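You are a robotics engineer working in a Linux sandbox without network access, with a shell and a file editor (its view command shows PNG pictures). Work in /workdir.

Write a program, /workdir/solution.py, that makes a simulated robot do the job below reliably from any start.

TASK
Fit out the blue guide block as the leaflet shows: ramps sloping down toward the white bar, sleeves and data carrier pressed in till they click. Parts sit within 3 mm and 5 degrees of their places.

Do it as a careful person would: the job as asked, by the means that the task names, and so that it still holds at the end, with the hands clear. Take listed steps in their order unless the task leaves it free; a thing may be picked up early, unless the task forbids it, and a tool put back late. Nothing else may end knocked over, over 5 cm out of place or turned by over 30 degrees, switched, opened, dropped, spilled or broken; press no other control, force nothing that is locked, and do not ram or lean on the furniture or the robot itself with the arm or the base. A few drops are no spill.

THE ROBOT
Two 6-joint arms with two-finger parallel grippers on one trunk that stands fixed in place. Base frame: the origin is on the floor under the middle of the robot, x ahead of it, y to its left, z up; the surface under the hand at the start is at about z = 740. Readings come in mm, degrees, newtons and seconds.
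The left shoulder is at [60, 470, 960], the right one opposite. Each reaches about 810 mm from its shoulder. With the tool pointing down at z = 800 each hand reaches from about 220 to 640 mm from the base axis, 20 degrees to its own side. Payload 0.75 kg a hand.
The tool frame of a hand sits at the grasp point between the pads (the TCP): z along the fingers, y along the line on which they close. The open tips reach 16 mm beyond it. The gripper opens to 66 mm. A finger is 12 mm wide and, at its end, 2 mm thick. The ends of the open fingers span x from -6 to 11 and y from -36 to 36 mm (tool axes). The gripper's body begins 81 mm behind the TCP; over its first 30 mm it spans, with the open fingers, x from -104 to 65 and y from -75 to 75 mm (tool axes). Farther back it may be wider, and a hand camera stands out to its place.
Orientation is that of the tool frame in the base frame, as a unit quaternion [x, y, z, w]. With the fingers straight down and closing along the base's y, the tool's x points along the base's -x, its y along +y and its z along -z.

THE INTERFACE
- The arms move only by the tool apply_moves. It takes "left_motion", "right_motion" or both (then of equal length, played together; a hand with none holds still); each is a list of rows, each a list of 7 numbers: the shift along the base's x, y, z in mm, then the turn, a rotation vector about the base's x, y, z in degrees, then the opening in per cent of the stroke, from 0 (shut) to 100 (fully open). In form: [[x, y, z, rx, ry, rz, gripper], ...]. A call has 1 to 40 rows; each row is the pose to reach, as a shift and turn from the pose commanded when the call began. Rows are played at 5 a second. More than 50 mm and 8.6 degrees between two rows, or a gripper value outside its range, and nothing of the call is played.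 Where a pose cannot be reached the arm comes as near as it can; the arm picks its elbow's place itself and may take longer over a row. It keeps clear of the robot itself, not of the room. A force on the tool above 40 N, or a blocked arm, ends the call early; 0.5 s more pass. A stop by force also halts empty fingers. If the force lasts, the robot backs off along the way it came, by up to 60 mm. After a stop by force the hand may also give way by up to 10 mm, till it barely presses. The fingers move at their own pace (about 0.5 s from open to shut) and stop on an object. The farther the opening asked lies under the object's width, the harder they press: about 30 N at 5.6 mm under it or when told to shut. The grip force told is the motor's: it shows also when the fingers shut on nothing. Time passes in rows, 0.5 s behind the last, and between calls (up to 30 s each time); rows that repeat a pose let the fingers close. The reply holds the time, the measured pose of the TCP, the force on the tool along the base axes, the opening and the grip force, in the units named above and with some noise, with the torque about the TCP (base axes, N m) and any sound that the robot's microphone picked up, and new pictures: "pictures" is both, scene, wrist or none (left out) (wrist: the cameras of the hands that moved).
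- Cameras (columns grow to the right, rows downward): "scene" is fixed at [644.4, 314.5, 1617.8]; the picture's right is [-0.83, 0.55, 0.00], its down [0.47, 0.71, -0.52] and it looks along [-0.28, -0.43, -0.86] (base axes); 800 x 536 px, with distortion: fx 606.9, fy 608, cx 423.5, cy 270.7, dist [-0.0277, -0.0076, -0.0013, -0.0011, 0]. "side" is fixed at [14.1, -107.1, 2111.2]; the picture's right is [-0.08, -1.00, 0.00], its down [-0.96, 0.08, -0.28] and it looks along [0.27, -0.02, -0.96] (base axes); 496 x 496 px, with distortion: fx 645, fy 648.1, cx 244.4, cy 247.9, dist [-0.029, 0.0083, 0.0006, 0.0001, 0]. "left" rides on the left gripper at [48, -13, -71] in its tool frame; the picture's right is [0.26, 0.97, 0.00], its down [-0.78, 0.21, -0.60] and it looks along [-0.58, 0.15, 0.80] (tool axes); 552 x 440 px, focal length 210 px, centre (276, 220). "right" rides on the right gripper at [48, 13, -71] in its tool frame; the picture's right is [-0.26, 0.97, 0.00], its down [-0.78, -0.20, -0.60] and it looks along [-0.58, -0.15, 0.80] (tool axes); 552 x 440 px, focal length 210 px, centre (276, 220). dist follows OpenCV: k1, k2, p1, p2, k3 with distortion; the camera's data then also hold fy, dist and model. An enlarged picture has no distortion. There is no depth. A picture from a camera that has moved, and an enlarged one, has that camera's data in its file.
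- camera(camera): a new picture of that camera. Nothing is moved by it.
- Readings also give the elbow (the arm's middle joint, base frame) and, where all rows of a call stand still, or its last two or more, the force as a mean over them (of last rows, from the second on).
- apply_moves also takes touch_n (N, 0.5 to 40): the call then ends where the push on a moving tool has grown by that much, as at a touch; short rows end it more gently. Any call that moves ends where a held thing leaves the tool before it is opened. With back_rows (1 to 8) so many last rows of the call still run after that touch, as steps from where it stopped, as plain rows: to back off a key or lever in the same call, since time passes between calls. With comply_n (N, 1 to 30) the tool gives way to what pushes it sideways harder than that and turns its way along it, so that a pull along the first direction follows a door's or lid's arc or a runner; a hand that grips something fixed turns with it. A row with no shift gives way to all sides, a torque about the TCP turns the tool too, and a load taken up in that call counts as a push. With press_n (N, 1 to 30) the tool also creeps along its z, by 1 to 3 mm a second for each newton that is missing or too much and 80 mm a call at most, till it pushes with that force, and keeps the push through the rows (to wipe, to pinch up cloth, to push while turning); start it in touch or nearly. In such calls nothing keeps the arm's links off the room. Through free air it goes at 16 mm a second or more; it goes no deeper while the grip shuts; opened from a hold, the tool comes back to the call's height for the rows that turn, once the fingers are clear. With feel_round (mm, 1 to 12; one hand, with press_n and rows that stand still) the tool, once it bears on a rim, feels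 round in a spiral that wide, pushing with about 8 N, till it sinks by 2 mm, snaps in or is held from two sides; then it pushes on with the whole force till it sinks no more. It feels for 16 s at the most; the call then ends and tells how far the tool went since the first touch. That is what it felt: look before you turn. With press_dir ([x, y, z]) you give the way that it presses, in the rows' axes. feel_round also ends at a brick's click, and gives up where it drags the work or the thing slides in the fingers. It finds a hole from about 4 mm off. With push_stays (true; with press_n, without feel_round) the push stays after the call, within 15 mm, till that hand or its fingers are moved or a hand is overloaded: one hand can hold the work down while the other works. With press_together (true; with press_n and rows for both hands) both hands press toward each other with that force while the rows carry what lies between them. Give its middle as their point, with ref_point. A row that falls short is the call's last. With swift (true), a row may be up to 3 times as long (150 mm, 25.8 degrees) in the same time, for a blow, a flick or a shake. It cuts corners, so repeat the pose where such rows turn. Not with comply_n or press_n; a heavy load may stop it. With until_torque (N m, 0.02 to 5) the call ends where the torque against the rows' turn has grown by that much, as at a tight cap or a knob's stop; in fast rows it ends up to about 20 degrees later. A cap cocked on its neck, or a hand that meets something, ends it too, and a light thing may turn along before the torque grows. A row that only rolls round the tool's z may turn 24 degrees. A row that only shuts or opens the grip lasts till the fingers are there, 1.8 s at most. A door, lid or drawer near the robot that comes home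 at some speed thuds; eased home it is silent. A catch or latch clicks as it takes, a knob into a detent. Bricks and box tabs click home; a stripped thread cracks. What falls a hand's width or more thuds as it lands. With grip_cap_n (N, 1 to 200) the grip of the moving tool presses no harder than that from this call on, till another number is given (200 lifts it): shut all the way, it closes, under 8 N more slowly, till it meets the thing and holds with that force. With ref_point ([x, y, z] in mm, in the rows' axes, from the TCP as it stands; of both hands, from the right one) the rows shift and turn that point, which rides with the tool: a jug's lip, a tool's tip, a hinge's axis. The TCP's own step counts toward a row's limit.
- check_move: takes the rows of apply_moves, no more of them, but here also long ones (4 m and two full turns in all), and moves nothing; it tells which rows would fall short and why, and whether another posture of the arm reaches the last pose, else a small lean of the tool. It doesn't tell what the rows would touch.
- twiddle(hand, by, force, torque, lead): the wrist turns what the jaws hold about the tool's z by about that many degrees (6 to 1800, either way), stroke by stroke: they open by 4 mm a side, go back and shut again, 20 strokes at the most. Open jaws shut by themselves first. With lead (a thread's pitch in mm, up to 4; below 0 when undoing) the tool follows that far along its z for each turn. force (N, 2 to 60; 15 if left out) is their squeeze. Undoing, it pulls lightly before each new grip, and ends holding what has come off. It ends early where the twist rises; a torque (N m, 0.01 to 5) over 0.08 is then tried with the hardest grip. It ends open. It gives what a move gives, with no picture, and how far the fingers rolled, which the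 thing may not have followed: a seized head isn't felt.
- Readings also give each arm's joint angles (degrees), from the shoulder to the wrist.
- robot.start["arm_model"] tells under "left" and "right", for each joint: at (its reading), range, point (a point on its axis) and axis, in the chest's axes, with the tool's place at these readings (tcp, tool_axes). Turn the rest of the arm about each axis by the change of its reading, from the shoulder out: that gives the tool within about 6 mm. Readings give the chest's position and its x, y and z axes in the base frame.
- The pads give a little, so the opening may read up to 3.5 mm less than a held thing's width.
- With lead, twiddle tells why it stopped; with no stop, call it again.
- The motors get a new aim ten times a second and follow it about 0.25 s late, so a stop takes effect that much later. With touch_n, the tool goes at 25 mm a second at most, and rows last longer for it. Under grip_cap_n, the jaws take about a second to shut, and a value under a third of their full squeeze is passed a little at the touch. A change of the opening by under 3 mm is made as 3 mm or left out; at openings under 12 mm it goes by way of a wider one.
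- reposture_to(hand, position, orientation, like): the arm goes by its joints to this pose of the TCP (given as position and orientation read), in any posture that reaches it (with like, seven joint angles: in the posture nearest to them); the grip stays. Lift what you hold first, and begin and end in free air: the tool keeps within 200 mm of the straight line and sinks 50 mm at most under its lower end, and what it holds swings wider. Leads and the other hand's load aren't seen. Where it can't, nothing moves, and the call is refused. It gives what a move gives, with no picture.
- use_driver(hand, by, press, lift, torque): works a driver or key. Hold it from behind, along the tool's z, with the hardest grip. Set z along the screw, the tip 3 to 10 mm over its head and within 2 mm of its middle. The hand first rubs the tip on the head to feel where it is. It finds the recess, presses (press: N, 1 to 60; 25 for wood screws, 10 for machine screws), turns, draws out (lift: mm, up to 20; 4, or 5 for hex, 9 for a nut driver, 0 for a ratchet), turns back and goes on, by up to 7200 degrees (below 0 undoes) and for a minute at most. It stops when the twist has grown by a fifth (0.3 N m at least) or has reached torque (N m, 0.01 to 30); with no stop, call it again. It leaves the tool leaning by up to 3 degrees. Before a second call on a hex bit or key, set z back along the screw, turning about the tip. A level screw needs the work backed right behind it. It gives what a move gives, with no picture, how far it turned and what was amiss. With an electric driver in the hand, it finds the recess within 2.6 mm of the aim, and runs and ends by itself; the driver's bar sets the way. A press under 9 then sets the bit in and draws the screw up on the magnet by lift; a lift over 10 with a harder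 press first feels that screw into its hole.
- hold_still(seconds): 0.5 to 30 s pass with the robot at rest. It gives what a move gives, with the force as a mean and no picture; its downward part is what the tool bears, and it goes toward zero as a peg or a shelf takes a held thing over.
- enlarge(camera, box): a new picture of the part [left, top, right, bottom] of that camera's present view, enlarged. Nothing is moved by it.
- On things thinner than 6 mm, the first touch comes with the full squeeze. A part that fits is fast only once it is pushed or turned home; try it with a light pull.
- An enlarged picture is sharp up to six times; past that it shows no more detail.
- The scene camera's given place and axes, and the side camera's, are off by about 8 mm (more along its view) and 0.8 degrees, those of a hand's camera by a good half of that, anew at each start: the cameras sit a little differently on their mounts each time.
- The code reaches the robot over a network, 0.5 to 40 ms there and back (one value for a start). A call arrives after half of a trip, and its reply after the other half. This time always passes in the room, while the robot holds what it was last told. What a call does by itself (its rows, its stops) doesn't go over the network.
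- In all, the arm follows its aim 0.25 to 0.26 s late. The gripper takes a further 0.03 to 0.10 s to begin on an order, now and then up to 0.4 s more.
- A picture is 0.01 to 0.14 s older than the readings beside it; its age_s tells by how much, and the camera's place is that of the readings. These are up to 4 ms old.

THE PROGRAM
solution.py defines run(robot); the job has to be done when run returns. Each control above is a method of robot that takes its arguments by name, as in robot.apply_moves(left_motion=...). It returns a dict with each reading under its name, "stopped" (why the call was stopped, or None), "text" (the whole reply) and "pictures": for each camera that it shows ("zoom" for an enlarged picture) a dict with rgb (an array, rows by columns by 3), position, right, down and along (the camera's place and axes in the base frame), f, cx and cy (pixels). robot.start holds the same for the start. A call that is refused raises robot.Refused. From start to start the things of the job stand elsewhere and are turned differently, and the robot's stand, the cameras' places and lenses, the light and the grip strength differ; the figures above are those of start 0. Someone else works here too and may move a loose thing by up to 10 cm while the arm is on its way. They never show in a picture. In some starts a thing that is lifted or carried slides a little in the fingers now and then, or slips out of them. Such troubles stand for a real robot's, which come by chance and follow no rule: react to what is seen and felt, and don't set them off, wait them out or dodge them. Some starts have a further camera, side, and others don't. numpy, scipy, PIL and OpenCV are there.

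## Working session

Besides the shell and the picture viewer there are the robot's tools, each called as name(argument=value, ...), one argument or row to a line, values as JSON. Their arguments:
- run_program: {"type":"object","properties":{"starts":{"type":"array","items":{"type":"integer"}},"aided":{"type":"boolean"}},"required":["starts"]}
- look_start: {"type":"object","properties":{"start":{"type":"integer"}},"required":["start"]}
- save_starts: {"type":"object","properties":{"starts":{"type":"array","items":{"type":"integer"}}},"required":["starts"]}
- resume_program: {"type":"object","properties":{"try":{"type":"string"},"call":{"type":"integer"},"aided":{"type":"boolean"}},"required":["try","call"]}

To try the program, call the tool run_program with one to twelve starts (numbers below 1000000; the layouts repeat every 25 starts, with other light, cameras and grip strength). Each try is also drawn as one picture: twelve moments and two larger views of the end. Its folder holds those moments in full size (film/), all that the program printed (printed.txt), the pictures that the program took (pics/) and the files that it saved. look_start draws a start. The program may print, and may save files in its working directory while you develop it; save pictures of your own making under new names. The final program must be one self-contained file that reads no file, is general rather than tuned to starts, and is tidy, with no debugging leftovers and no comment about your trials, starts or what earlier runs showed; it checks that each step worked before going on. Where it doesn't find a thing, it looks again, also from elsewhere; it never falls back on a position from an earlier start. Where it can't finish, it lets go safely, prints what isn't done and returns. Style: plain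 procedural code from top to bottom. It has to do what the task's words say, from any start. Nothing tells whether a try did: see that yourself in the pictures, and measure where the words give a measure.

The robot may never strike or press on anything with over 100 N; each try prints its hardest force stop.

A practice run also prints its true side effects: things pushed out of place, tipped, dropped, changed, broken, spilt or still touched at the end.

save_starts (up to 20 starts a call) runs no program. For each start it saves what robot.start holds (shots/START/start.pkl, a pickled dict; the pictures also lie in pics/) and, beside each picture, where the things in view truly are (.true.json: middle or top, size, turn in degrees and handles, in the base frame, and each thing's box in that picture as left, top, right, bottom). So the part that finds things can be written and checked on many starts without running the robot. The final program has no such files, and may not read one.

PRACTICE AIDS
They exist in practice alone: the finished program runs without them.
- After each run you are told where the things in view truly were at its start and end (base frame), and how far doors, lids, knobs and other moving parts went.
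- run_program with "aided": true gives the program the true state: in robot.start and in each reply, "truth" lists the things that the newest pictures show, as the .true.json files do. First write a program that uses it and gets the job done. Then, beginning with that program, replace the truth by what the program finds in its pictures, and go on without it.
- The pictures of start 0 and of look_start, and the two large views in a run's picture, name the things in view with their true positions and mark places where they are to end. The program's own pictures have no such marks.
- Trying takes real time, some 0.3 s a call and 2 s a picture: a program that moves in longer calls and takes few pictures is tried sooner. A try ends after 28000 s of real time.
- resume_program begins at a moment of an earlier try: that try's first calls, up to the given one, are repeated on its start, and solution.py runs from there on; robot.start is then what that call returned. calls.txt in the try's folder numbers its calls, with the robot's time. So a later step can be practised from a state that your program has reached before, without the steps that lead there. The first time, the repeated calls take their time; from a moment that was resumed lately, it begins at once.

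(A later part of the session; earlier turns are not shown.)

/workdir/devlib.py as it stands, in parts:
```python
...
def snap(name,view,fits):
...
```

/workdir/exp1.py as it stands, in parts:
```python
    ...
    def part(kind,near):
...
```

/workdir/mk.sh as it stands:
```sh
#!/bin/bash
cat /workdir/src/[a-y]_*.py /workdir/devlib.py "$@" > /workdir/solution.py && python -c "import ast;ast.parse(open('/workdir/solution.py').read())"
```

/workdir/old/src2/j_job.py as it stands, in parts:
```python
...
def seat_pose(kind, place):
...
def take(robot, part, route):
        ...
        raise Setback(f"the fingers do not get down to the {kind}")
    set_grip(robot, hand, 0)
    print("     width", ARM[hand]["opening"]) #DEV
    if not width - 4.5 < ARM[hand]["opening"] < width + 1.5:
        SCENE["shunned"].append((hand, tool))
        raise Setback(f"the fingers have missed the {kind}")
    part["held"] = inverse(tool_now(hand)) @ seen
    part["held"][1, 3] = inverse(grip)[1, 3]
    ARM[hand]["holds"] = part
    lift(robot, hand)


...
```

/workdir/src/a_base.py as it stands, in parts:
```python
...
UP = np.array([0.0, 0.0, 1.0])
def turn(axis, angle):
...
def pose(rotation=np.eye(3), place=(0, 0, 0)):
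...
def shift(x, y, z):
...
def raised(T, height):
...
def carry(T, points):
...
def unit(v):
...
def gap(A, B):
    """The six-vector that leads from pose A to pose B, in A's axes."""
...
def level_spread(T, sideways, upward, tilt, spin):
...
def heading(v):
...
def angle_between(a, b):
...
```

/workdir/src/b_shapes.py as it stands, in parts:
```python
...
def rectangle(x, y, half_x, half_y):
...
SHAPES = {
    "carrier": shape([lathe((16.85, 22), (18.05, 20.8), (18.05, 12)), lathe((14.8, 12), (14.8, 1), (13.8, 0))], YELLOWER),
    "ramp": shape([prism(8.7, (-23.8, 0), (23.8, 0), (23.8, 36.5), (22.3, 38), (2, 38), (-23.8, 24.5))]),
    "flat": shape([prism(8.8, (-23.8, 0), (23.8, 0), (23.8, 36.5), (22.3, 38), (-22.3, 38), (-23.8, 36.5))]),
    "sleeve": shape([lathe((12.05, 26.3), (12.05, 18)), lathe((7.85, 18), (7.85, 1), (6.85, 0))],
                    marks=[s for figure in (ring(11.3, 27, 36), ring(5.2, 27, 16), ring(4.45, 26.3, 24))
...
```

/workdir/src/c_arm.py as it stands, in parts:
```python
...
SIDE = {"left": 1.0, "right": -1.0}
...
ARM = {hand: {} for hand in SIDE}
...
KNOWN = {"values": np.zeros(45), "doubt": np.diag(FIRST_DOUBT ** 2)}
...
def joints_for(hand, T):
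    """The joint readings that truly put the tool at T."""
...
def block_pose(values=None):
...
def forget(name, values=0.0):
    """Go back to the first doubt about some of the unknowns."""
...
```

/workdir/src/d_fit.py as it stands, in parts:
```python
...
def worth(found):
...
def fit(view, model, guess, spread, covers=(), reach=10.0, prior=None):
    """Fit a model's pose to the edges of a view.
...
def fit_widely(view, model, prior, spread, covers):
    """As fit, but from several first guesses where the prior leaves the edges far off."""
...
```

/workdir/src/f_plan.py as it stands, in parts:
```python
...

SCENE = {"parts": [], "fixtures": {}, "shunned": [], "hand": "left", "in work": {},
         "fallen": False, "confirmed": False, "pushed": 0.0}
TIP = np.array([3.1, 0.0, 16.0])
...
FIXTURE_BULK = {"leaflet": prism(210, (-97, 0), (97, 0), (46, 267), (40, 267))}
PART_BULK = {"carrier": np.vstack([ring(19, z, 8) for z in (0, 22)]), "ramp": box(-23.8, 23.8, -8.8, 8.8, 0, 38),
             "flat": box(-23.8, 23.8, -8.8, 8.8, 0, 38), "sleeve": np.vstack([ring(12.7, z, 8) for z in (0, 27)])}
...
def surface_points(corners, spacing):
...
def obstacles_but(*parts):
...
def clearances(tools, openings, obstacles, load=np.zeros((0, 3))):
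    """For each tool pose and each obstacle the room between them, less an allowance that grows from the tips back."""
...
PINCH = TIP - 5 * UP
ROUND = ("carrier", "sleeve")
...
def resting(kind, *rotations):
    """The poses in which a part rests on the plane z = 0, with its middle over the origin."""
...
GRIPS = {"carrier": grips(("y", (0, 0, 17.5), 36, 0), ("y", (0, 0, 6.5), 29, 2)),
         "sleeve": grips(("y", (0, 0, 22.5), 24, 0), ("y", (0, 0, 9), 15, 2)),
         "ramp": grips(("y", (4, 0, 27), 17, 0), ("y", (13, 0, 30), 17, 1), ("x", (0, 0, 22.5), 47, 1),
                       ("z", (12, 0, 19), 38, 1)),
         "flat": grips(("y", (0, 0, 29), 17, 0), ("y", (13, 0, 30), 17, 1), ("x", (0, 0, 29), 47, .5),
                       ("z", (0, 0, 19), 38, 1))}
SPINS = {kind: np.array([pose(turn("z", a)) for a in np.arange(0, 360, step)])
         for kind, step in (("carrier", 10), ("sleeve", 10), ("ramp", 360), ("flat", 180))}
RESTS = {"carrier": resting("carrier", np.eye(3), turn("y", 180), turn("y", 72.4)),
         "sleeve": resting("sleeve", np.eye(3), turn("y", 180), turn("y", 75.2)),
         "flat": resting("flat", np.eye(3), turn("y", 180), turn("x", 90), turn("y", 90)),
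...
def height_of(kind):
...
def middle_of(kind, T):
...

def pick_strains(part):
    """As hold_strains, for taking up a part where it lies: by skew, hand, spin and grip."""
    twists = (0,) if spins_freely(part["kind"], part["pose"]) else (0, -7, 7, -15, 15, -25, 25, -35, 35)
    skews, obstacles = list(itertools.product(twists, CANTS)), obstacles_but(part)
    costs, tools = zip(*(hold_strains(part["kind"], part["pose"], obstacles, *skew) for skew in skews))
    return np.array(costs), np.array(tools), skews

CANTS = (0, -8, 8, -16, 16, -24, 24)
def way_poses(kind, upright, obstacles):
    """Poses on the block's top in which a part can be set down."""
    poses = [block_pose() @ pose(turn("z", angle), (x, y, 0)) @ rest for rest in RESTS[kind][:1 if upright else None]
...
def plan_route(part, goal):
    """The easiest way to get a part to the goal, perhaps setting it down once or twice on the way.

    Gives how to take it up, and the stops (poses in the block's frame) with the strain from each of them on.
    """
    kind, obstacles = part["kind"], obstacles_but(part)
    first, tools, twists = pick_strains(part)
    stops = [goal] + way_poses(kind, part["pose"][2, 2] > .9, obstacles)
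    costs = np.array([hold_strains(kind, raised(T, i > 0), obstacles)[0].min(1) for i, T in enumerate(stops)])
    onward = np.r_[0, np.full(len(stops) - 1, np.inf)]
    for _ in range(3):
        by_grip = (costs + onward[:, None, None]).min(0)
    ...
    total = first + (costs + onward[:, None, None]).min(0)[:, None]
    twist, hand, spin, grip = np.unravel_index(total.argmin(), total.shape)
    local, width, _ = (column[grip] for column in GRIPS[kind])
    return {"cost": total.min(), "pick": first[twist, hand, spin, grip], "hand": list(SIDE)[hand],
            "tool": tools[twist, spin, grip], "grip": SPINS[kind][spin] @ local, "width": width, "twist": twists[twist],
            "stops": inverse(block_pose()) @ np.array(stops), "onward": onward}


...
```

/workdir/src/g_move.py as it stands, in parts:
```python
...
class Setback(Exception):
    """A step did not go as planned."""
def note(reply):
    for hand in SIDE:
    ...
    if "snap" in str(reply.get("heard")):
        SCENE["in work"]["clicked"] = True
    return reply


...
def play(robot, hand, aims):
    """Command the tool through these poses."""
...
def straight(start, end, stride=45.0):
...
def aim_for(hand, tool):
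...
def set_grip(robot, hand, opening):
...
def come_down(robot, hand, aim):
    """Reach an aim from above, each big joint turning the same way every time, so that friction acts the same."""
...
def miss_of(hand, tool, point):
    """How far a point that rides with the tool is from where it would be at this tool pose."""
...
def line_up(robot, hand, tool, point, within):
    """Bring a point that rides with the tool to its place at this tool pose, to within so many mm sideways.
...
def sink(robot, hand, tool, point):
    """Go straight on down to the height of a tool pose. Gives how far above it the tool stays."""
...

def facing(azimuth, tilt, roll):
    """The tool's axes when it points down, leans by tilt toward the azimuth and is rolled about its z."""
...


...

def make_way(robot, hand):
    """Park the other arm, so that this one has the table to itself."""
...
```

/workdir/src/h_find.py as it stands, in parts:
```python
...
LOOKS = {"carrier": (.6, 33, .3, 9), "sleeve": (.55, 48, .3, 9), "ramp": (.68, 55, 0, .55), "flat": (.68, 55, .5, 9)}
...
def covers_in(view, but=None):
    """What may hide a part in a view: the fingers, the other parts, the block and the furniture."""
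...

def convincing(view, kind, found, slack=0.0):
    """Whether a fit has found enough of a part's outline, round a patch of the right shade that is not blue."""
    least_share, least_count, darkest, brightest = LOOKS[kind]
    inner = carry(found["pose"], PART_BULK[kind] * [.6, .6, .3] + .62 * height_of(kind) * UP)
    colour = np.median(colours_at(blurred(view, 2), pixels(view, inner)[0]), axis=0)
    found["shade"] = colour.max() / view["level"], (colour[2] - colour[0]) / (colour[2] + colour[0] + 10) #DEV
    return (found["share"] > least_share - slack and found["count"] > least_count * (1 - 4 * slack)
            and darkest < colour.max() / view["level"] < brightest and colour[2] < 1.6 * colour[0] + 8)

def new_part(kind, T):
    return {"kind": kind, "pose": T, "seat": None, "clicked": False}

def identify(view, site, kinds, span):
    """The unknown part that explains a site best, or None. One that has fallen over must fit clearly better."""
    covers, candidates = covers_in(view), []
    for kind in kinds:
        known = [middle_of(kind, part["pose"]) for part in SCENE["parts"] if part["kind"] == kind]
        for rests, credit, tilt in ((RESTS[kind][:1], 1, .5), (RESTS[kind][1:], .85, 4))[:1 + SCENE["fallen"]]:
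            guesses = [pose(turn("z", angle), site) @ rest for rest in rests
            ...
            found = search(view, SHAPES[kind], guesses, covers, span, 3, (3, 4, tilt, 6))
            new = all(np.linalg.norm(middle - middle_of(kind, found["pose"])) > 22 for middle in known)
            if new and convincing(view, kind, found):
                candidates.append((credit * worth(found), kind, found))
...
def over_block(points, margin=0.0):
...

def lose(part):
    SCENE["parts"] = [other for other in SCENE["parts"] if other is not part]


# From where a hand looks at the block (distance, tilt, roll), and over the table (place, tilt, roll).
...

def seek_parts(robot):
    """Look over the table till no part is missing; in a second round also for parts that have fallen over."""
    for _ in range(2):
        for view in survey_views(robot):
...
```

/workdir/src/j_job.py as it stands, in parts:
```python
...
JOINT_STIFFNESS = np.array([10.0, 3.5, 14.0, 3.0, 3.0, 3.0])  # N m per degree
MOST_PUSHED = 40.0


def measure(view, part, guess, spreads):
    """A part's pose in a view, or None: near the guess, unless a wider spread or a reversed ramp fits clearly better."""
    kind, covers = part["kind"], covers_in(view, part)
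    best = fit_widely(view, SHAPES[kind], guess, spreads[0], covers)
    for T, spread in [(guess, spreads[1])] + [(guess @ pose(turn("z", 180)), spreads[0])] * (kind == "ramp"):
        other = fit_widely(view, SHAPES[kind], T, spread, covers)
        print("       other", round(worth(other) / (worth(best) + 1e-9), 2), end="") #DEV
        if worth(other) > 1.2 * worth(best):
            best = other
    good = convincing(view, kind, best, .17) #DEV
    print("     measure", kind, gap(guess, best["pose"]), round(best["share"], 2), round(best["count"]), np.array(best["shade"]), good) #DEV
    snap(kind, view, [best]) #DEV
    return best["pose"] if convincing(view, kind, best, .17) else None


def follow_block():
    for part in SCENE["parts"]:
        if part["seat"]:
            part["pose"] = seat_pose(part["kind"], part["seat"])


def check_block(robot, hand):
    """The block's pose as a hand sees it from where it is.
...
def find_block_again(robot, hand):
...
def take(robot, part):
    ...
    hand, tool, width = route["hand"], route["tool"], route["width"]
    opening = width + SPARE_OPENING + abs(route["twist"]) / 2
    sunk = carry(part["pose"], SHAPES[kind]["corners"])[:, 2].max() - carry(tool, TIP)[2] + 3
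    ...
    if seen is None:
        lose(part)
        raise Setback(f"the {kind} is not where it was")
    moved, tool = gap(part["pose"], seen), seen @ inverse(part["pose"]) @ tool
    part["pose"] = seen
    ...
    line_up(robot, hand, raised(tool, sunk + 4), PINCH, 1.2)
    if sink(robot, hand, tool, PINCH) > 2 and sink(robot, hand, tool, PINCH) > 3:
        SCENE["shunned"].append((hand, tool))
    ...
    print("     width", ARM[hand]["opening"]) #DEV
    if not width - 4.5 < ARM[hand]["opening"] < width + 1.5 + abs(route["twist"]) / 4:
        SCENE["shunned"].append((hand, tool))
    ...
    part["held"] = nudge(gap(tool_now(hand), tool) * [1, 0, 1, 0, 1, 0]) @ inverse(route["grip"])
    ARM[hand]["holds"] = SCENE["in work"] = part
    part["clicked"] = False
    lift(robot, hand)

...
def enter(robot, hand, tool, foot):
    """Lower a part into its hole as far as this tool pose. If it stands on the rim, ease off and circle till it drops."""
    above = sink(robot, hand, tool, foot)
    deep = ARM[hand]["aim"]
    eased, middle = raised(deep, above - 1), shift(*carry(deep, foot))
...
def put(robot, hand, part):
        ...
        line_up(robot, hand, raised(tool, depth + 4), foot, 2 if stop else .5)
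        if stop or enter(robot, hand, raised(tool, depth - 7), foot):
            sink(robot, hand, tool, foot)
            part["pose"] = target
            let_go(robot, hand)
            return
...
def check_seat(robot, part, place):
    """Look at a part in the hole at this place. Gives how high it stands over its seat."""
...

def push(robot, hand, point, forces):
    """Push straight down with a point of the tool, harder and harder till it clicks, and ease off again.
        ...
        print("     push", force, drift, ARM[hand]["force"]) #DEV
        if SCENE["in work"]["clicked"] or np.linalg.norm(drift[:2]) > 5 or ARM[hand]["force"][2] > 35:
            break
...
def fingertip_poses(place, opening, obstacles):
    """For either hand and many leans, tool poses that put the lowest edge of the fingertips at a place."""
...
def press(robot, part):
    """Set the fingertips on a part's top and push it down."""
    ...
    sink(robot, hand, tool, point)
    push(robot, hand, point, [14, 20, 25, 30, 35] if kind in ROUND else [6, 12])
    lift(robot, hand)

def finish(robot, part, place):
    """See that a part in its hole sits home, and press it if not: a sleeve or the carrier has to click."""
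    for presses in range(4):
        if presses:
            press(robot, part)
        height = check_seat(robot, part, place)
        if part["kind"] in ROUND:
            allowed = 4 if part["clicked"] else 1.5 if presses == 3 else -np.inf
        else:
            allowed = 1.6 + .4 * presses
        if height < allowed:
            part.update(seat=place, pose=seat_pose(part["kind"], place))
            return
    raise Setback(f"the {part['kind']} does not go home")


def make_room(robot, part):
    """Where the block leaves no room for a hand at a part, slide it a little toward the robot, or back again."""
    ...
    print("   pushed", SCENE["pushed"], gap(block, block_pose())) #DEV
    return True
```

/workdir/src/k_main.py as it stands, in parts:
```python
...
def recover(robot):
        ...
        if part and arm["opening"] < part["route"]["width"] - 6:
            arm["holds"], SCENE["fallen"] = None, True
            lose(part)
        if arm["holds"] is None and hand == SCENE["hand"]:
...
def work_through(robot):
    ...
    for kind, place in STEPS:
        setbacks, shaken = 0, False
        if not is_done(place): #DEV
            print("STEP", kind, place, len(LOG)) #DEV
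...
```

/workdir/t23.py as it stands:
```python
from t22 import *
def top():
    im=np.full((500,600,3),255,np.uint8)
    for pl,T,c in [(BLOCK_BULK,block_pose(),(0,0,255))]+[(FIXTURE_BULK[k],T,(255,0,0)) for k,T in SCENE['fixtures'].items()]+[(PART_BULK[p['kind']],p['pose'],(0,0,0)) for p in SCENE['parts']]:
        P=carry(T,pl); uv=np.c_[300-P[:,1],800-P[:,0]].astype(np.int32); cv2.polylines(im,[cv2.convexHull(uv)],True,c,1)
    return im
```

```bash
cd /workdir; export OMP_NUM_THREADS=1; python - <<'E'
def edit(p,*pairs):
    s=open(p).read()
    for a,b in pairs:
        assert s.count(a)==1,(p,a,s.count(a))
        s=s.replace(a,b)
    open(p,'w').write(s)
edit('src/f_plan.py',
('''SCENE = {"parts": [], "fixtures": {}, "shunned": [], "hand": "left", "in work": {},
         "fallen": False, "confirmed": False, "pushed": 0.0}''',
'''SCENE = {"parts": [], "fixtures": {}, "shunned": [], "hand": "left", "place": None, "clicked": set(),
         "fallen": False, "confirmed": False, "block's home": None}'''),
('''def pick_strains(part):''','''def pick_strains(part, cants=(0, -8, 8, -16, 16, -24, 24)):'''),
('''itertools.product(twists, CANTS)''','''itertools.product(twists, cants)'''),
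('''
CANTS = (0, -8, 8, -16, 16, -24, 24)
''','''

'''),
('''    first, tools, twists = pick_strains(part)''','''    first, tools, skews = pick_strains(part)'''),
('''    twist, hand, spin, grip = np.unravel_index(total.argmin(), total.shape)
    local, width, _ = (column[grip] for column in GRIPS[kind])
    return {"cost": total.min(), "pick": first[twist, hand, spin, grip], "hand": list(SIDE)[hand],
            "tool": tools[twist, spin, grip], "grip": SPINS[kind][spin] @ local, "width": width, "twist": twists[twist],
''','''    skew, hand, spin, grip = np.unravel_index(total.argmin(), total.shape)
    local, width, _ = (column[grip] for column in GRIPS[kind])
    return {"cost": total.min(), "pick": first[skew, hand, spin, grip], "hand": list(SIDE)[hand],
            "tool": tools[skew, spin, grip], "grip": SPINS[kind][spin] @ local, "width": width,
            "skew": np.abs(skews[skew]).sum(),
            "skews": skews[skew], #DEV
'''),
('''"sleeve": resting("sleeve", np.eye(3), turn("y", 180), turn("y", 75.2)),''','''"sleeve": resting("sleeve", np.eye(3), turn("y", 180), turn("y", 75.2)),'''),
)
edit('src/g_move.py',
('''        SCENE["in work"]["clicked"] = True''','''        SCENE["clicked"].add(SCENE["place"])'''))
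edit('src/h_find.py',
('''def convincing(view, kind, found, slack=0.0):
    """Whether a fit has found enough of a part's outline, round a patch of the right shade that is not blue."""
    least_share, least_count, darkest, brightest = LOOKS[kind]
''','''def convincing(view, kind, found, expected=False):
    """Whether a fit has found enough of a part's outline, round a patch of the right shade that is not blue."""
    least_share, least_count, darkest, brightest = LOOKS[kind]
    if expected:
        least_share, least_count = min(least_share, .58), least_count / 3
'''),
('''    return (found["share"] > least_share - slack and found["count"] > least_count * (1 - 4 * slack)
            and darkest < colour.max() / view["level"] < brightest and colour[2] < 1.6 * colour[0] + 8)''',
'''    return (found["share"] > least_share and found["count"] > least_count
            and darkest < colour.max() / view["level"] < brightest and colour[2] < 2.3 * colour[0] + 8)'''),
('''"seat": None, "clicked": False}''','''"seat": None}'''),
('''    covers, candidates = covers_in(view), []
    for kind in kinds:
        known = [middle_of(kind, part["pose"]) for part in SCENE["parts"] if part["kind"] == kind]
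''','''    covers, eye, candidates = covers_in(view), view["eye"][:3, 3], []
    for kind in kinds:
        known = [middle_of(kind, part["pose"]) - eye for part in SCENE["parts"] if part["kind"] == kind]
'''),
('''            new = all(np.linalg.norm(middle - middle_of(kind, found["pose"])) > 22 for middle in known)
            if new and convincing(view, kind, found):''',
'''            sight = unit(middle_of(kind, found["pose"]) - eye)
            if all(np.linalg.norm(np.cross(sight, middle)) > 20 for middle in known) and convincing(view, kind, found):'''),
('''def lose(part):
    SCENE["parts"] = [other for other in SCENE["parts"] if other is not part]
''','''def lose(part):
    """Strike a part off as no longer known; it may have fallen over."""
    SCENE.update(parts=[other for other in SCENE["parts"] if other is not part], fallen=True)
'''),
('''            break
    seek_parts(robot)''','''            break
    seek_parts(robot)
    SCENE["block's home"] = block_pose()'''),
)
s=open('src/j_job.py').read()
def between(s,a,b,new):
    i=s.index(a); j=s.index(b,i); return s[:i]+new+s[j:]
s=between(s,'def measure(view','def follow_block','''def measure(view, part, guess, spreads):
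    """A part's pose in a view, or None: near the guess, unless a wider spread or a reversed part fits clearly better."""
    kind, covers = part["kind"], covers_in(view, part)
    model = SHAPES[kind]
    best = fit_widely(view, model, guess, spreads[0], covers)
    for T, spread in [(guess, spreads[1])] + [(guess @ pose(turn("z", 180)), spreads[0])] * (kind == "ramp"):
        other = fit_widely(view, model, T, spread, covers)
        if worth(other) > 1.2 * worth(best):
            best = other
    if kind == "flat" and SCENE["fallen"]:
        same, overturned = (fit(view, model, T, level_spread(T, .3, .3, .3, .3), covers, 2)
                            for T in (best["pose"], best["pose"] @ pose(turn("x", 180), height_of(kind) * UP)))
        print("       overturned", round(overturned["share"] / (same["share"] + 1e-9), 2)) #DEV
        if overturned["share"] > 1.07 * same["share"]:
            best = overturned
    good = convincing(view, kind, best, True) #DEV
    print("     measure", kind, gap(guess, best["pose"]), round(best["share"], 2), round(best["count"]), np.array(best["shade"]), good) #DEV
    snap(kind, view, [best]) #DEV
    return best["pose"] if convincing(view, kind, best, expected=True) else None


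''')
s=between(s,'def make_room','\0' if 0 else '    return True\n','''def shoved(block, way, lever, distance):
    """The block's x, y and turn after a push across it by some distance, lever mm from its middle."""
    travel = distance / (1 + (lever / SLIDING_RADIUS) ** 2)
    spin = np.degrees(travel * lever / SLIDING_RADIUS ** 2) * np.cross(block[:3, 0], way)[2]
    return np.r_[block[:2, 3] + travel * way[:2], heading(block[:3, 0]) + spin]


def crowding(part):
    """How hard the block, where it is taken to be, makes it to pick up a part and the other loose ones."""
    corners = rectangle(0, 0, 190, 83)
    strayed = np.linalg.norm(carry(block_pose(), corners) - carry(SCENE["block's home"], corners), axis=1).max()
    loose = [other for other in SCENE["parts"] if not over_block(middle_of(other["kind"], other["pose"]))]
    outlines = [carry(other["pose"], PART_BULK[other["kind"]]) for other in loose]
    outlines += [carry(T, surface_points(FIXTURE_BULK[name], 30)) for name, T in SCENE["fixtures"].items()]
    if strayed > MOST_PUSHED or any(over_block(outline, 12).any() for outline in outlines):
        return np.inf
    return sum(min(pick_strains(other, (0,))[0].min(), 40) * (1 if other is part else .1) for other in loose
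               if other is part or over_block(other["pose"][:3, 3], 150))


def plan_shove(part):
    """The push on one of the block's long sides that helps most: its way, its length and the fingertips' pose."""
    block, values, best = block_pose(), KNOWN["values"][:3].copy(), (min(part["route"]["pick"], 40) - 3, None)
    for side, lever in itertools.product((1, -1), (0, -120, 120)):
        way = side * block[:3, 1]
        for offset in range(90, 135, 3):
            choices = fingertip_poses(carry(block, (lever, -side * offset, -13)), 4, obstacles_but())
            if choices and min(choice[0] for choice in choices) < 6:
                break
        for distance in (12, 20, 28, 36) if choices else ():
            KNOWN["values"][:3] = outcome = shoved(block, way, lever, distance)
            pusher = min(choices, key=lambda choice: choice[0])
            cost = crowding(part) + distance / 40 + abs(lever) / 120 + pusher[0] / 5
            if cost < best[0]:
                best = cost, (way, distance, outcome, *pusher[1:])
                print("   room", side, lever, distance, round(cost, 1), offset) #DEV
        KNOWN["values"][:3] = values
    return best[1]


def make_room(robot, part):
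    """Where the block leaves no room for a hand at a part, slide it a little. Tells whether that was tried."""
    shove = plan_shove(part)
    if shove is None:
        return False
    way, distance, outcome, hand, tool, point = shove
    free = next(d for d in range(60) if clearances((shift(*d * way) @ tool)[None], 4, obstacles_but()).min() < -2)
    block = block_pose() #DEV
    print("   slide", hand, distance, free, round(angle_between(tool[:3, 2], -UP)), joints_for(hand, tool)) #DEV
    make_way(robot, hand)
    travel(robot, hand, tool)
    set_grip(robot, hand, 4)
    come_down(robot, hand, aim_for(hand, raised(tool, 25)))
    line_up(robot, hand, raised(tool, 18), point, 2)
    if sink(robot, hand, tool, point) > 5:
        SCENE["shunned"].append((hand, tool))
        raise Setback("the fingers do not get down beside the block")
    forget("block", outcome)
    for _ in range(4):
        short = free + distance + miss_of(hand, tool, point) @ way
        if short > 2:
            play(robot, hand, straight(ARM[hand]["aim"], shift(*short * way) @ ARM[hand]["aim"], 5))
            print("   slid", miss_of(hand, tool, point), ARM[hand]["force"]) #DEV
    play(robot, hand, straight(ARM[hand]["aim"], shift(*-18 * way) @ ARM[hand]["aim"], 5))
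    follow_block()
    find_block_again(robot, hand)
    print("   pushed", gap(block, block_pose())[[0, 1, 5]], KNOWN["values"][:3] - outcome) #DEV
''')
open('src/j_job.py','w').write(s)
edit('src/j_job.py',
('MOST_PUSHED = 40.0','MOST_PUSHED, SLIDING_RADIUS = 42.0, 112.0'),
('abs(route["twist"]) / 2','route["skew"] / 2'),
('abs(route["twist"]) / 4','route["skew"] / 4'),
('''    ARM[hand]["holds"] = SCENE["in work"] = part
    part["clicked"] = False
''','''    ARM[hand]["holds"] = part
'''),
('''    lose(part)
    SCENE["fallen"] = True
    let_go''','''    lose(part)
    let_go'''),
('''        lose(part)
        SCENE["fallen"] = True
''','''        lose(part)
'''),
('''    """Lower a part into its hole as far as this tool pose. If it stands on the rim, ease off and circle till it drops."""
    above = sink(robot, hand, tool, foot)
''','''    """Lower a part into its hole as far as this tool pose. If it stands on the rim, ease off and circle till it drops."""
    above = sink(robot, hand, tool, foot)
'''),
('''        if stop or enter(robot, hand, raised(tool, depth - 7), foot):
            sink(robot, hand, tool, foot)
            part["pose"] = target
''','''        if (stop or enter(robot, hand, raised(tool, depth - 7), foot)) and sink(robot, hand, tool, foot) < 5:
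            part["pose"] = target
'''),
('''        if SCENE["in work"]["clicked"] or np.linalg.norm(drift[:2]) > 5 or ARM[hand]["force"][2] > 35:''',
'''        if has_clicked() or np.linalg.norm(drift[:2]) > 5 or np.linalg.norm(ARM[hand]["force"]) > 34:'''),
('''def push(robot, hand, point, forces):''','''def has_clicked():
    return SCENE["place"] in SCENE["clicked"]


def push(robot, hand, point, forces):'''),
('''    SCENE["in work"] = part
    make_way''','''    make_way'''),
('[14, 20, 25, 30, 35]','[14, 20, 24, 28, 31, 34]'),
('''4 if part["clicked"] else''','''4 if has_clicked() else'''),
)
edit('src/k_main.py',
('''            arm["holds"], SCENE["fallen"] = None, True
''','''            arm["holds"] = None
'''),
('route["twist"]','route["skews"]'),
('''        setbacks, shaken = 0, False
''','''        setbacks, shaken, SCENE["place"] = 0, False, place
'''),
)
E
grep -n "in work\|pushed\"" src/*.py ev.py; sed -n '/^def make_room/,$p' src/j_job.py | tail -8
```

```text
src/j_job.py:345:    print("   pushed", gap(block, block_pose())[[0, 1, 5]], KNOWN["values"][:3] - outcome) #DEV
ev.py:23:            part=[p for p in ps if 'held' in p and np.array_equal(p['held'],SCENE['in work'].get('held'))][0]; g=tool@part['held']; pinch=tool@shift(*PINCH)
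        if short > 2:
            play(robot, hand, straight(ARM[hand]["aim"], shift(*short * way) @ ARM[hand]["aim"], 5))
            print("   slid", miss_of(hand, tool, point), ARM[hand]["force"]) #DEV
    play(robot, hand, straight(ARM[hand]["aim"], shift(*-18 * way) @ ARM[hand]["aim"], 5))
    follow_block()
    find_block_again(robot, hand)
    print("   pushed", gap(block, block_pose())[[0, 1, 5]], KNOWN["values"][:3] - outcome) #DEV
    return True
```

```bash
cd /workdir; export OMP_NUM_THREADS=1; cat > ed.py <<'E'
def edit(p,*pairs):
    p='/workdir/src/'+p; s=open(p).read()
    for a,b in pairs:
        assert s.count(a)==1,(p,a,s.count(a))
        s=s.replace(a,b)
    open(p,'w').write(s)
def swap(p,a,b,new):
    p='/workdir/src/'+p; s=open(p).read(); i=s.index(a); j=s.index(b,i) if b else len(s); open(p,'w').write(s[:i]+new+s[j:])
E
python - <<'E'
from ed import *
edit('g_move.py',('''def facing(azimuth''','''def gets_down(robot, hand, tool, point):
    """Sink to the height of a tool pose, at a second go if the joints stick. Tells whether it is reached."""
    return sink(robot, hand, tool, point) < 2.5 or sink(robot, hand, tool, point) < 3.5


def facing(azimuth'''))
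edit('j_job.py',
('''    if sink(robot, hand, tool, PINCH) > 2 and sink(robot, hand, tool, PINCH) > 3:''','''    if not gets_down(robot, hand, tool, PINCH):'''),
('''and sink(robot, hand, tool, foot) < 5:''','''and gets_down(robot, hand, tool, foot):'''),
('''    if sink(robot, hand, tool, point) > 5:''','''    if not gets_down(robot, hand, tool, point):'''),
('''    ARM[hand]["holds"] = part
''','''    ARM[hand]["holds"] = part
    SCENE["clicked"].discard(SCENE["place"])
'''))
swap('j_job.py','def finish','def shoved','''def finish(robot, part, place):
    """See that a part in its hole sits home, and press it if not: a sleeve or the carrier has to click."""
    for presses in range(4):
        if presses:
            press(robot, part)
        height = 0 if presses and has_clicked() else check_seat(robot, part, place)
        if part["kind"] in ROUND:
            allowed = 4 if has_clicked() else 1 if presses == 3 else -np.inf
        else:
            allowed = 1.6 + .4 * presses
        if height < allowed:
            part.update(seat=place, pose=seat_pose(part["kind"], place))
            return
    raise Setback(f"the {part['kind']} does not go home")


''')
edit('../ev.py',("part=[p for p in ps if 'held' in p and np.array_equal(p['held'],SCENE['in work'].get('held'))][0]","part=[p for p in ps if 'held' in p and not p['seat']][-1]"))
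E
./mk.sh; (python t33.py 013_start1 013_start6 013_start11; python t34.py) 2>&1 | cut -c1-400
```

```text
   found side ramp [624.88 164.38 755.9 ] [-0.   -0.01  1.  ] 44 0.97 106
   found side ramp [624.66 164.7  756.16] [-0.   -0.01  1.  ] 44 0.97 106
   found side ramp [445.75 172.12 758.7 ] [-0.01  0.    1.  ] -83 0.92 110
   found side flat [453.42 305.61 759.91] [0. 0. 1.] -73 0.94 119
   found left sleeve [ 520.42 -303.65  753.96] [-0. -0.  1.] 0 0.56 115
   found left sleeve [ 520.38 -302.87  754.4 ] [-0. -0.  1.] 1 0.56 115
   found left flat [376.52 131.7  757.24] [-0. -0.  1.] 29 0.8 119
   found left flat [376.57 131.72 757.35] [-0. -0.  1.] 29 0.8 119
   found left flat [376.56 131.72 757.33] [-0.01 -0.    1.  ] 29 0.8 119
   found right sleeve [ 521.4  -302.52  755.41] [ 0.01 -0.    1.  ] -1 0.77 141
   found right ramp [445.54 171.89 759.35] [-0.  0.  1.] -83 0.79 59
   found right ramp [444.61 177.24 758.22] [-0. -0.  1.] -82 0.95 77
   found right ramp [445.09 176.31 759.05] [-0.  0.  1.] -83 0.96 72
   found right flat [453.76 308.95 759.53] [-0.   -0.01  1.  ] 107 0.82 120
   found right ramp [624.71 171.39 759.34] [0. 0. 1.] 44 0.8 105
   found right ramp [624.7  171.35 759.37] [0. 0. 1.] 44 0.8 105
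   found left flat [458.07 307.8  756.13] [ 0.   -0.01  1.  ] 107 0.81 88
   found left ramp [448.14 173.86 756.99] [-0.    0.01  1.  ] -83 0.97 111
   found left ramp [448.15 173.86 756.98] [-0.    0.01  1.  ] -83 0.97 111
   found left ramp [627.5  169.06 756.93] [ 0.   -0.01  1.  ] 44 0.98 106
   found left ramp [448.09 173.8  757.08] [0.   0.01 1.  ] -83 0.97 110
   found left flat [380.19 133.63 757.04] [-0. -0.  1.] -150 0.95 122
   found left flat [380.21 133.63 757.  ] [0. 0. 1.] 30 0.95 122
   found left flat [375.85 130.56 757.18] [-0.01 -0.01  1.  ] 29 0.94 93
   found left ramp [444.23 171.54 756.78] [ 0.01 -0.01  1.  ] -83 0.82 101
   found left flat [453.19 305.03 758.59] [ 0.   -0.01  1.  ] -73 0.9 118
   found left flat [453.17 305.02 758.5 ] [-0.    0.01  1.  ] 107 0.9 118
   found left ramp [443.9  171.94 756.82] [ 0.01 -0.01  1.  ] -83 0.82 101
   found right sleeve [ 329.1  -382.9   754.58] [ 0. -0.  1.] 0 0.72 114
   found right sleeve [ 430.69 -449.15  762.13] [-0.  0.  1.] 0 0.65 112
   found right sleeve [ 520.06 -303.14  753.95] [ 0. -0.  1.] 2 0.67 114
   found right sleeve [ 597.05 -518.99  754.17] [ 0.01 -0.    1.  ] 0 0.73 129
   found left ramp [444.56 172.5  757.39] [ 0. -0.  1.] -83 0.91 124
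   found left flat [453.3  304.9  757.24] [ 0.   -0.01  1.  ] -73 0.9 69
   found left flat [377.21 132.48 758.61] [-0.  0.  1.] -151 0.89 117
   found left flat [376.89 132.18 758.19] [-0.  0.  1.] -151 0.89 118
   found left ramp [444.58 172.52 757.43] [ 0. -0.  1.] -83 0.91 123
   found left ramp [622.96 167.45 757.84] [ 0.   -0.01  1.  ] 44 0.95 102
   found left ramp [622.97 167.43 757.8 ] [-0.   -0.01  1.  ] 44 0.95 102
   found left flat [374.06 129.33 755.35] [-0.  0.  1.] 29 0.91 118
   found right sleeve [ 520.04 -302.6   753.76] [-0. -0.  1.] 0 0.71 74
   found left ramp [448.29 170.29 757.04] [0.   0.01 1.  ] -83 0.98 87
   found left flat [379.16 130.15 758.19] [-0.01 -0.01  1.  ] 29 0.9 114
   found left flat [456.53 303.87 757.88] [-0.01 -0.01  1.  ] 107 0.94 131
   found left flat [379.15 130.21 758.25] [-0.   -0.01  1.  ] 29 0.9 114
   found left flat [379.14 130.26 758.3 ] [-0.   -0.01  1.  ] 29 0.91 115
   found left flat [456.85 304.21 758.02] [-0.01 -0.01  1.  ] 107 0.93 131
   found left carrier [ 541.16 -545.22  747.8 ] [0. 0. 1.] 0 0.8 66
   found left carrier [ 538.15 -535.19  750.85] [0. 0. 1.] 0 0.73 58
   found side carrier [ 632.59 -352.12  748.37] [0. 0. 1.] -1 0.75 56
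   found side sleeve [ 470.5  -551.14  751.69] [0. 0. 1.] -1 0.61 110
   found side sleeve [ 470.06 -551.06  752.8 ] [0. 0. 1.] -1 0.61 111
   found side ramp [574.13 156.85 756.43] [0.   0.01 1.  ] -44 0.97 114
   found side ramp [330.77 150.27 756.76] [ 0. -0.  1.] 88 0.92 105
   found side ramp [573.94 156.67 756.84] [0.   0.01 1.  ] -44 0.97 114
   found side flat [657.44 106.4  756.84] [0. 0. 1.] -150 0.77 76
   found side carrier [ 633.93 -351.99  745.75] [0. 0. 1.] -1 0.73 54
   found side flat [307.94 209.74 756.98] [0.   0.01 1.  ] 10 0.78 118
   found side flat [307.87 209.61 757.24] [0.   0.01 1.  ] 10 0.77 118
   found left flat [304.86 209.48 756.42] [ 0.   -0.01  1.  ] -170 0.8 121
   found left ramp [329.07 149.55 758.02] [-0.    0.01  1.  ] 88 0.95 114
   found left ramp [329.13 149.56 758.11] [0.   0.01 1.  ] 88 0.95 114
   found left ramp [329.1  149.56 758.07] [-0.    0.01  1.  ] 88 0.95 114
   found left carrier [ 631.33 -353.78  748.85] [ 0. -0.  1.] 0 0.85 76
   found left carrier [ 631.42 -354.11  748.67] [ 0. -0.  1.] 0 0.85 76
   found left carrier [ 631.33 -353.79  748.85] [ 0. -0.  1.] 0 0.85 76
   found left sleeve [ 603.5  -433.57  754.14] [0. 0. 1.] -1 0.58 119
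   found left ramp [572.22 156.48 758.57] [0. 0. 1.] -44 0.97 103
   found left ramp [572.22 156.48 758.58] [0. 0. 1.] -44 0.97 103
   found left sleeve [ 337.86 -286.2   755.13] [-0.    0.01  1.  ] 1 0.7 138
   found left sleeve [ 337.72 -286.55  754.91] [-0.    0.01  1.  ] 1 0.7 140
   found left flat [308.54 209.72 756.78] [-0.   -0.01  1.  ] -170 0.89 131
   found left flat [308.54 209.72 756.79] [-0.   -0.01  1.  ] -170 0.89 131
   found left ramp [330.97 149.62 758.38] [ 0.   -0.01  1.  ] 88 0.98 101
   found left ramp [576.16 155.73 756.96] [-0.    0.01  1.  ] -44 0.98 130
   found left flat [660.25 105.15 756.84] [-0.    0.01  1.  ] -151 0.95 119
   found left flat [660.48 105.14 756.7 ] [-0.    0.01  1.  ] -151 0.95 119
   found right ramp [330.04 147.31 755.84] [ 0.   -0.01  1.  ] 88 0.95 74
   found right sleeve [ 337.45 -294.07  754.1 ] [ 0.   -0.01  1.  ] 0 0.72 132
   found left flat [302.59 207.87 755.29] [-0.01 -0.01  1.  ] 9 0.95 137
   found left flat [302.65 207.93 755.37] [0.01 0.01 1.  ] -171 0.95 137
   found left flat [302.39 207.71 755.02] [0.01 0.   1.  ] -171 0.95 137
   found left ramp [326.05 148.94 756.27] [-0.    0.01  1.  ] 88 0.92 108
   found right sleeve [ 469.66 -549.63  752.91] [0.   0.01 1.  ] -1 0.76 131
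   found right sleeve [ 604.15 -436.4   753.66] [ 0. -0.  1.] 1 0.75 129
   found right sleeve [ 549.13 -460.89  753.35] [ 0. -0.  1.] -1 0.77 126
   found right carrier [ 630.81 -350.62  750.05] [0. 0. 1.] 1 0.79 50
   found left flat [655.64 105.2  756.82] [0.   0.02 1.  ] -151 0.98 107
   found left ramp [571.31 155.42 757.16] [ 0.   -0.01  1.  ] -43 0.98 127
   found left flat [655.67 105.09 756.68] [-0.    0.02  1.  ] -151 0.98 107
   found left flat [655.63 105.22 756.85] [0.   0.02 1.  ] -151 0.98 107
   found left flat [655.63 105.22 756.84] [ 0.   -0.02  1.  ] 29 0.98 107
   found left ramp [571.27 155.46 757.25] [ 0.   -0.01  1.  ] -43 0.98 128
   found left flat [302.91 207.41 756.2 ] [-0.  0.  1.] -170 0.96 132
   found left flat [303.16 207.5  756.45] [ 0. -0.  1.] 10 0.96 133
   found left flat [302.82 207.38 756.11] [ 0. -0.  1.] 10 0.96 132
   found left ramp [327.   148.08 757.03] [-0.01  0.01  1.  ] 88 0.96 123
   found left ramp [327.   148.08 757.03] [-0.01  0.01  1.  ] 88 0.96 123
   found left ramp [326.97 148.07 757.  ] [-0.01  0.01  1.  ] 88 0.96 123
   found left carrier [ 630.85 -354.92  748.54] [-0.  0.  1.] 2 0.86 78
   found left carrier [ 630.85 -354.93  748.53] [-0.  0.  1.] 0 0.86 78
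   found left sleeve [ 603.98 -432.3   754.18] [-0.  0.  1.] -1 0.62 125
   found left sleeve [ 549.36 -456.2   754.43] [-0.  0.  1.] 0 0.63 95
   found left carrier [ 631.23 -359.2   746.71] [-0. -0.  1.] 1 0.86 78
   found right sleeve [ 336.62 -290.13  753.47] [-0.01 -0.    1.  ] 0 0.76 123
   found right sleeve [ 604.41 -436.68  754.46] [ 0.   -0.01  1.  ] 0 0.75 132
   found right sleeve [ 549.35 -461.62  752.97] [ 0.   -0.01  1.  ] 1 0.8 143
   found right carrier [ 631.31 -351.32  750.79] [ 0. -0.  1.] 0 0.9 50
   found right flat [657.13 110.53 758.16] [0.   0.01 1.  ] 29 0.77 117
   found right flat [657.31 111.32 757.68] [0.   0.01 1.  ] 29 0.78 117
   found right flat [657.42 111.77 757.4 ] [0.   0.01 1.  ] 29 0.78 117
   found left ramp [329.6  148.24 757.87] [ 0. -0.  1.] 88 0.96 124
   found left flat [306.68 207.74 757.68] [-0.   -0.02  1.  ] 10 0.97 120
   found left ramp [329.65 147.91 757.49] [ 0. -0.  1.] 88 0.96 123
   found left sleeve [ 336.26 -282.57  756.13] [-0.  0.  1.] 1 0.8 155
   found left sleeve [ 336.69 -290.39  753.02] [-0.  0.  1.] 1 0.8 154
   found side flat [554.83  32.   758.08] [0. 0. 1.] -139 0.82 111
   found side flat [554.97  32.08 757.78] [0. 0. 1.] -139 0.82 111
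   found side carrier [ 542.18 -386.1   747.58] [ 0. -0.  1.] -1 0.77 54
   found side carrier [ 542.17 -386.09  747.62] [ 0. -0.  1.] -1 0.77 54
   found side carrier [ 542.12 -386.08  747.73] [ 0. -0.  1.] -1 0.78 55
   found side flat [314.62 125.06 754.14] [-0.01 -0.01  1.  ] -162 0.87 128
   found side ramp [425.73 182.64 756.81] [0.   0.01 1.  ] -58 0.94 119
   found side ramp [425.58 182.42 757.37] [0.   0.01 1.  ] -58 0.94 120
   found side ramp [402.34 114.6  758.17] [0.   0.01 1.  ] -85 0.94 94
   found side flat [314.68 125.17 753.82] [-0.   -0.01  1.  ] -162 0.87 128
   found side ramp [402.16 114.36 758.85] [0.   0.01 1.  ] -85 0.94 94
   found side sleeve [ 543.06 -330.73  751.92] [ 0.01 -0.    1.  ] 0 0.74 134
   found side carrier [ 541.83 -385.93  748.45] [ 0. -0.  1.] -1 0.73 51
   found left sleeve [ 543.61 -331.97  755.39] [-0.   -0.01  1.  ] 0 0.67 136
   found left carrier [ 542.81 -391.27  750.63] [ 0.   -0.01  1.  ] 1 0.62 56
   found left ramp [401.3  113.73 760.21] [ 0.   -0.01  1.  ] -85 0.78 108
   found left ramp [401.28 113.72 760.18] [ 0.   -0.01  1.  ] -85 0.78 108
   found left ramp [401.29 113.72 760.2 ] [ 0.   -0.01  1.  ] -85 0.78 108
   found left flat [554.63  31.47 760.6 ] [0.   0.01 1.  ] -139 0.96 126
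   found left flat [554.62  31.47 760.61] [0.   0.01 1.  ] -139 0.96 126
   found left flat [554.62  31.47 760.61] [0.   0.01 1.  ] -139 0.96 126
   found left flat [311.56 122.39 758.78] [-0. -0.  1.] 18 0.74 112
   found left ramp [401.27 113.75 760.32] [ 0.   -0.01  1.  ] -85 0.78 108
   found left sleeve [235.13 -79.5  754.52] [-0. -0.  1.] -1 0.71 135
   found right flat [554.82  32.54 757.36] [0.01 0.   1.  ] 40 0.87 128
   found right flat [554.79  32.44 757.5 ] [-0.01 -0.    1.  ] -139 0.86 128
   found right flat [554.82  32.53 757.36] [0.01 0.   1.  ] 40 0.87 128
   found right ramp [424.38 183.6  757.45] [-0.    0.01  1.  ] -58 0.95 118
   found right ramp [424.24 184.32 756.88] [-0.    0.01  1.  ] -58 0.95 118
   found left ramp [426.85 182.99 758.04] [-0.    0.02  1.  ] -58 0.98 123
   found left ramp [403.61 114.97 758.1 ] [-0.    0.02  1.  ] -85 0.97 110
   found left ramp [403.61 114.97 758.1 ] [-0.    0.02  1.  ] -85 0.97 110
   found left ramp [426.77 182.96 758.14] [0.   0.02 1.  ] -58 0.98 124
   found left ramp [403.66 114.97 758.03] [-0.    0.02  1.  ] -85 0.97 110
   found left ramp [403.63 114.97 758.08] [-0.    0.02  1.  ] -85 0.97 110
   found left flat [314.79 124.17 756.14] [-0.01 -0.01  1.  ] -162 0.98 100
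   found right sleeve [237.2  -78.37 755.75] [-0.  0.  1.] 0 0.74 104
   found right sleeve [ 292.26 -282.34  754.55] [-0.  0.  1.] 0 0.75 137
   found right flat [316.63 123.87 758.67] [0.01 0.01 1.  ] 18 0.84 105
   found left ramp [426.07 178.69 760.63] [ 0.01 -0.01  1.  ] -57 0.89 121
   found left ramp [426.06 178.68 760.63] [ 0.01 -0.01  1.  ] -57 0.89 121
   found left ramp [426.07 178.72 760.67] [ 0.01 -0.01  1.  ] -57 0.9 121
   found right sleeve [ 540.46 -331.09  753.7 ] [ 0. -0.  1.] 0 0.69 97
   found right carrier [ 539.86 -386.12  747.7 ] [ 0. -0.  1.] 0 0.95 47
   found right carrier [ 539.86 -386.12  747.71] [ 0. -0.  1.] 0 0.95 47
   found right carrier [ 539.86 -386.12  747.71] [ 0. -0.  1.] 0 0.95 47
   found left ramp [424.56 178.87 760.23] [ 0.   -0.01  1.  ] -57 0.95 121
   found left ramp [401.87 111.01 760.62] [ 0.01 -0.    1.  ] -85 0.81 110
   found left ramp [424.51 178.81 760.13] [ 0.   -0.01  1.  ] -57 0.95 121
   found left ramp [401.87 111.   760.59] [ 0.01 -0.    1.  ] -85 0.8 110
   found left sleeve [233.68 -85.13 754.26] [-0. -0.  1.] -1 0.68 114
   found left flat [311.53 118.76 759.28] [0.   0.01 1.  ] -162 0.94 132
   found left flat [310.53 117.99 758.28] [0.01 0.01 1.  ] -162 0.93 131
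   found left flat [312.38 119.41 760.13] [-0.   -0.01  1.  ] 18 0.93 131
   found right sleeve [235.45 -77.47 753.45] [0. 0. 1.] -1 0.7 116
   found left ramp [427.88 179.27 757.91] [0. 0. 1.] -58 0.95 97
   found left flat [315.34 121.4  759.57] [-0.    0.02  1.  ] -162 0.89 128
   found left ramp [405.15 110.56 757.61] [0. 0. 1.] -85 0.89 96
   found left ramp [405.04 110.81 757.86] [0. 0. 1.] -85 0.89 96
   found left ramp [434.04 169.66 759.26] [-0. -0.  1.] 123 0.72 68
   found left ramp [428.   179.12 757.7 ] [ 0. -0.  1.] -58 0.95 97
   found left ramp [404.93 111.07 758.09] [0. 0. 1.] -85 0.89 98
   found left sleeve [238.62 -77.91 755.54] [-0.  0.  1.] 0 0.64 125
   found left flat [315.32 120.97 759.08] [ 0.   -0.02  1.  ] 18 0.93 130
   found left sleeve [ 295.23 -284.61  754.52] [-0.  0.  1.] -1 0.73 137
417 0.2122516203269684
OK carrier 19  [0.62 0.73 0.85 0.95] [46.74 46.74 54.66 78.34] [1.05 1.05 1.25 1.37] [0.76 0.76 2.08 6.93]
OK ramp 66  [0.78 0.8  0.95 0.98] [ 59.44  95.16 110.16 129.71] [0.23 0.26 0.3  0.48] [0.81 1.01 2.82 6.51]
OK flat 60  [0.74 0.78 0.9  0.98] [ 68.58 106.39 119.29 136.64] [0.85 1.02 1.24 1.79] [0.15 0.74 2.48 7.17]
OK sleeve 34  [0.56 0.61 0.71 0.8 ] [ 74.45 105.44 125.72 154.53] [0.5  0.74 0.88 2.15] [0.75 1.04 2.23 8.09]
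wrong with high share
start1 129 left [ 546. -574.] carrier 1.0 true carrier 16 3 share 0.8 66 1.11
start11 128 left [450. 140.] ramp 1.0 true ramp 15 -179 share 0.72 68 0.29
missed 12 of 97
   start1 46 side flat [366. 136.];   start1 54 left ramp [454. 160.];   start1 56 left ramp [606. 156.];   start1 80 right sleeve [ 330. -380.];   start1 81 right sleeve [ 540. -302.];   start6 45 side sleeve [ 610. -448.];   start6 82 right sleeve [ 338. -290.];   start11 45 side ramp [392.  98.];   start11 65 right sleeve [234. -80.];   start11 120 right carrier [ 554. -398.];   start11 120 rig
```

```bash
cd /workdir; export OMP_NUM_THREADS=1; (F=1 python t33.py 013_start1 013_start6 013_start11; python t34.py) 2>&1 | grep -v "^   found" | cut -c1-300
```

```text
417 1.094066125883473
OK carrier 19  [0.62 0.73 0.85 0.95] [46.74 46.74 54.66 78.34] [1.05 1.05 1.25 1.37] [0.76 0.76 2.08 6.93]
OK ramp 65  [0.78 0.8  0.95 0.98] [ 72.16  95.97 110.16 129.71] [0.23 0.26 0.3  0.48] [0.81 1.   2.83 6.51]
OK flat 57  [0.74 0.78 0.9  0.98] [ 68.58 105.86 119.31 136.64] [0.85 1.01 1.27 1.79] [0.15 0.73 2.51 7.17]
OK sleeve 34  [0.56 0.61 0.71 0.8 ] [ 74.45 105.44 125.72 154.53] [0.5  0.74 0.88 2.15] [0.75 1.04 2.23 8.09]
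wrong with high share
start11 72 left [348. 128.] flat 0.0 true flat 4 160 share 0.98 69 1.24
start1 47 side [440. 334.] flat -1.0 true flat 5 -180 share 0.97 130 1.14
start6 112 left [ 556. -408.] sleeve -0.0 true sleeve 80 -143 share 0.88 96 0.45
start11 45 side [582.  50.] flat -0.0 true flat 1 -87 share 0.88 118 1.0
start11 45 side [546.  22.] flat -0.0 true flat 0 -87 share 0.88 118 1.0
start1 64 right [454. 138.] ramp -0.1 true ramp 11 -2 share 0.87 90 0.12
start11 128 left [438. 224.] ramp 0.0 true ramp 10 -20 share 0.84 63 0.33
start1 129 left [ 546. -574.] carrier 1.0 true carrier 16 3 share 0.8 66 1.11
start1 64 right [464. 264.] flat -0.2 true flat 7 162 share 0.74 77 0.74
start1 108 left [490. 304.] flat -0.0 true flat 6 -73 share 0.74 62 0.95
start11 128 left [450. 140.] ramp 1.0 true ramp 15 -179 share 0.72 68 0.29
start1 54 left [454. 160.] sleeve 0.2 true ramp 13 -86 share 0.69 74 0.43
start11 48 side [778. 366.] sleeve 0.0 true ramp 439 -164 share 0.66 119 0.37
start6 73 left [622. 144.] sleeve 0.0 true flat 12 27 share 0.6 109 1.05
start6 45 side [ 574. -480.] sleeve 0.0 true sleeve 22 72 share 0.6 97 0.76
start11 46 side [ 466. -594.] sleeve 0.3 true sleeve 51 161 share 0.59 61 0.49
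start6 76 left [716. 112.] sleeve 0.0 true flat 30 -133 share 0.59 109 1.08
start6 45 side [ 522. -468.] sleeve 0.0 true sleeve 22 88 share 0.58 94 0.76
start11 46 side [ 418. -386.] sleeve 0.2 true carrier 112 68 share 0.58 105 0.67
start11 46 side [ 370. -486.] sleeve 0.2 true sleeve 139 -99 share 0.57 61 0.56
start11 46 side [ 552. -532.] sleeve 0.2 true sleeve 60 146 share 0.56 104 1.03
start11 66 right [258. 540.] sleeve 0.3 true ramp 425 115 share 0.56 52 0.53
missed 13 of 97
   start1 46 side flat [366. 136.];   start1 56 left ramp [606. 156.];   start1 80 right sleeve [ 330. -380.];   start1 81 right sleeve [ 540. -302.];   start6 45 side sleeve [ 610. -448.];   start6 82 right sleeve [ 338. -290.];   start11 45 side ramp [392.  98.];   start11 65 right sleeve [234. -8
```

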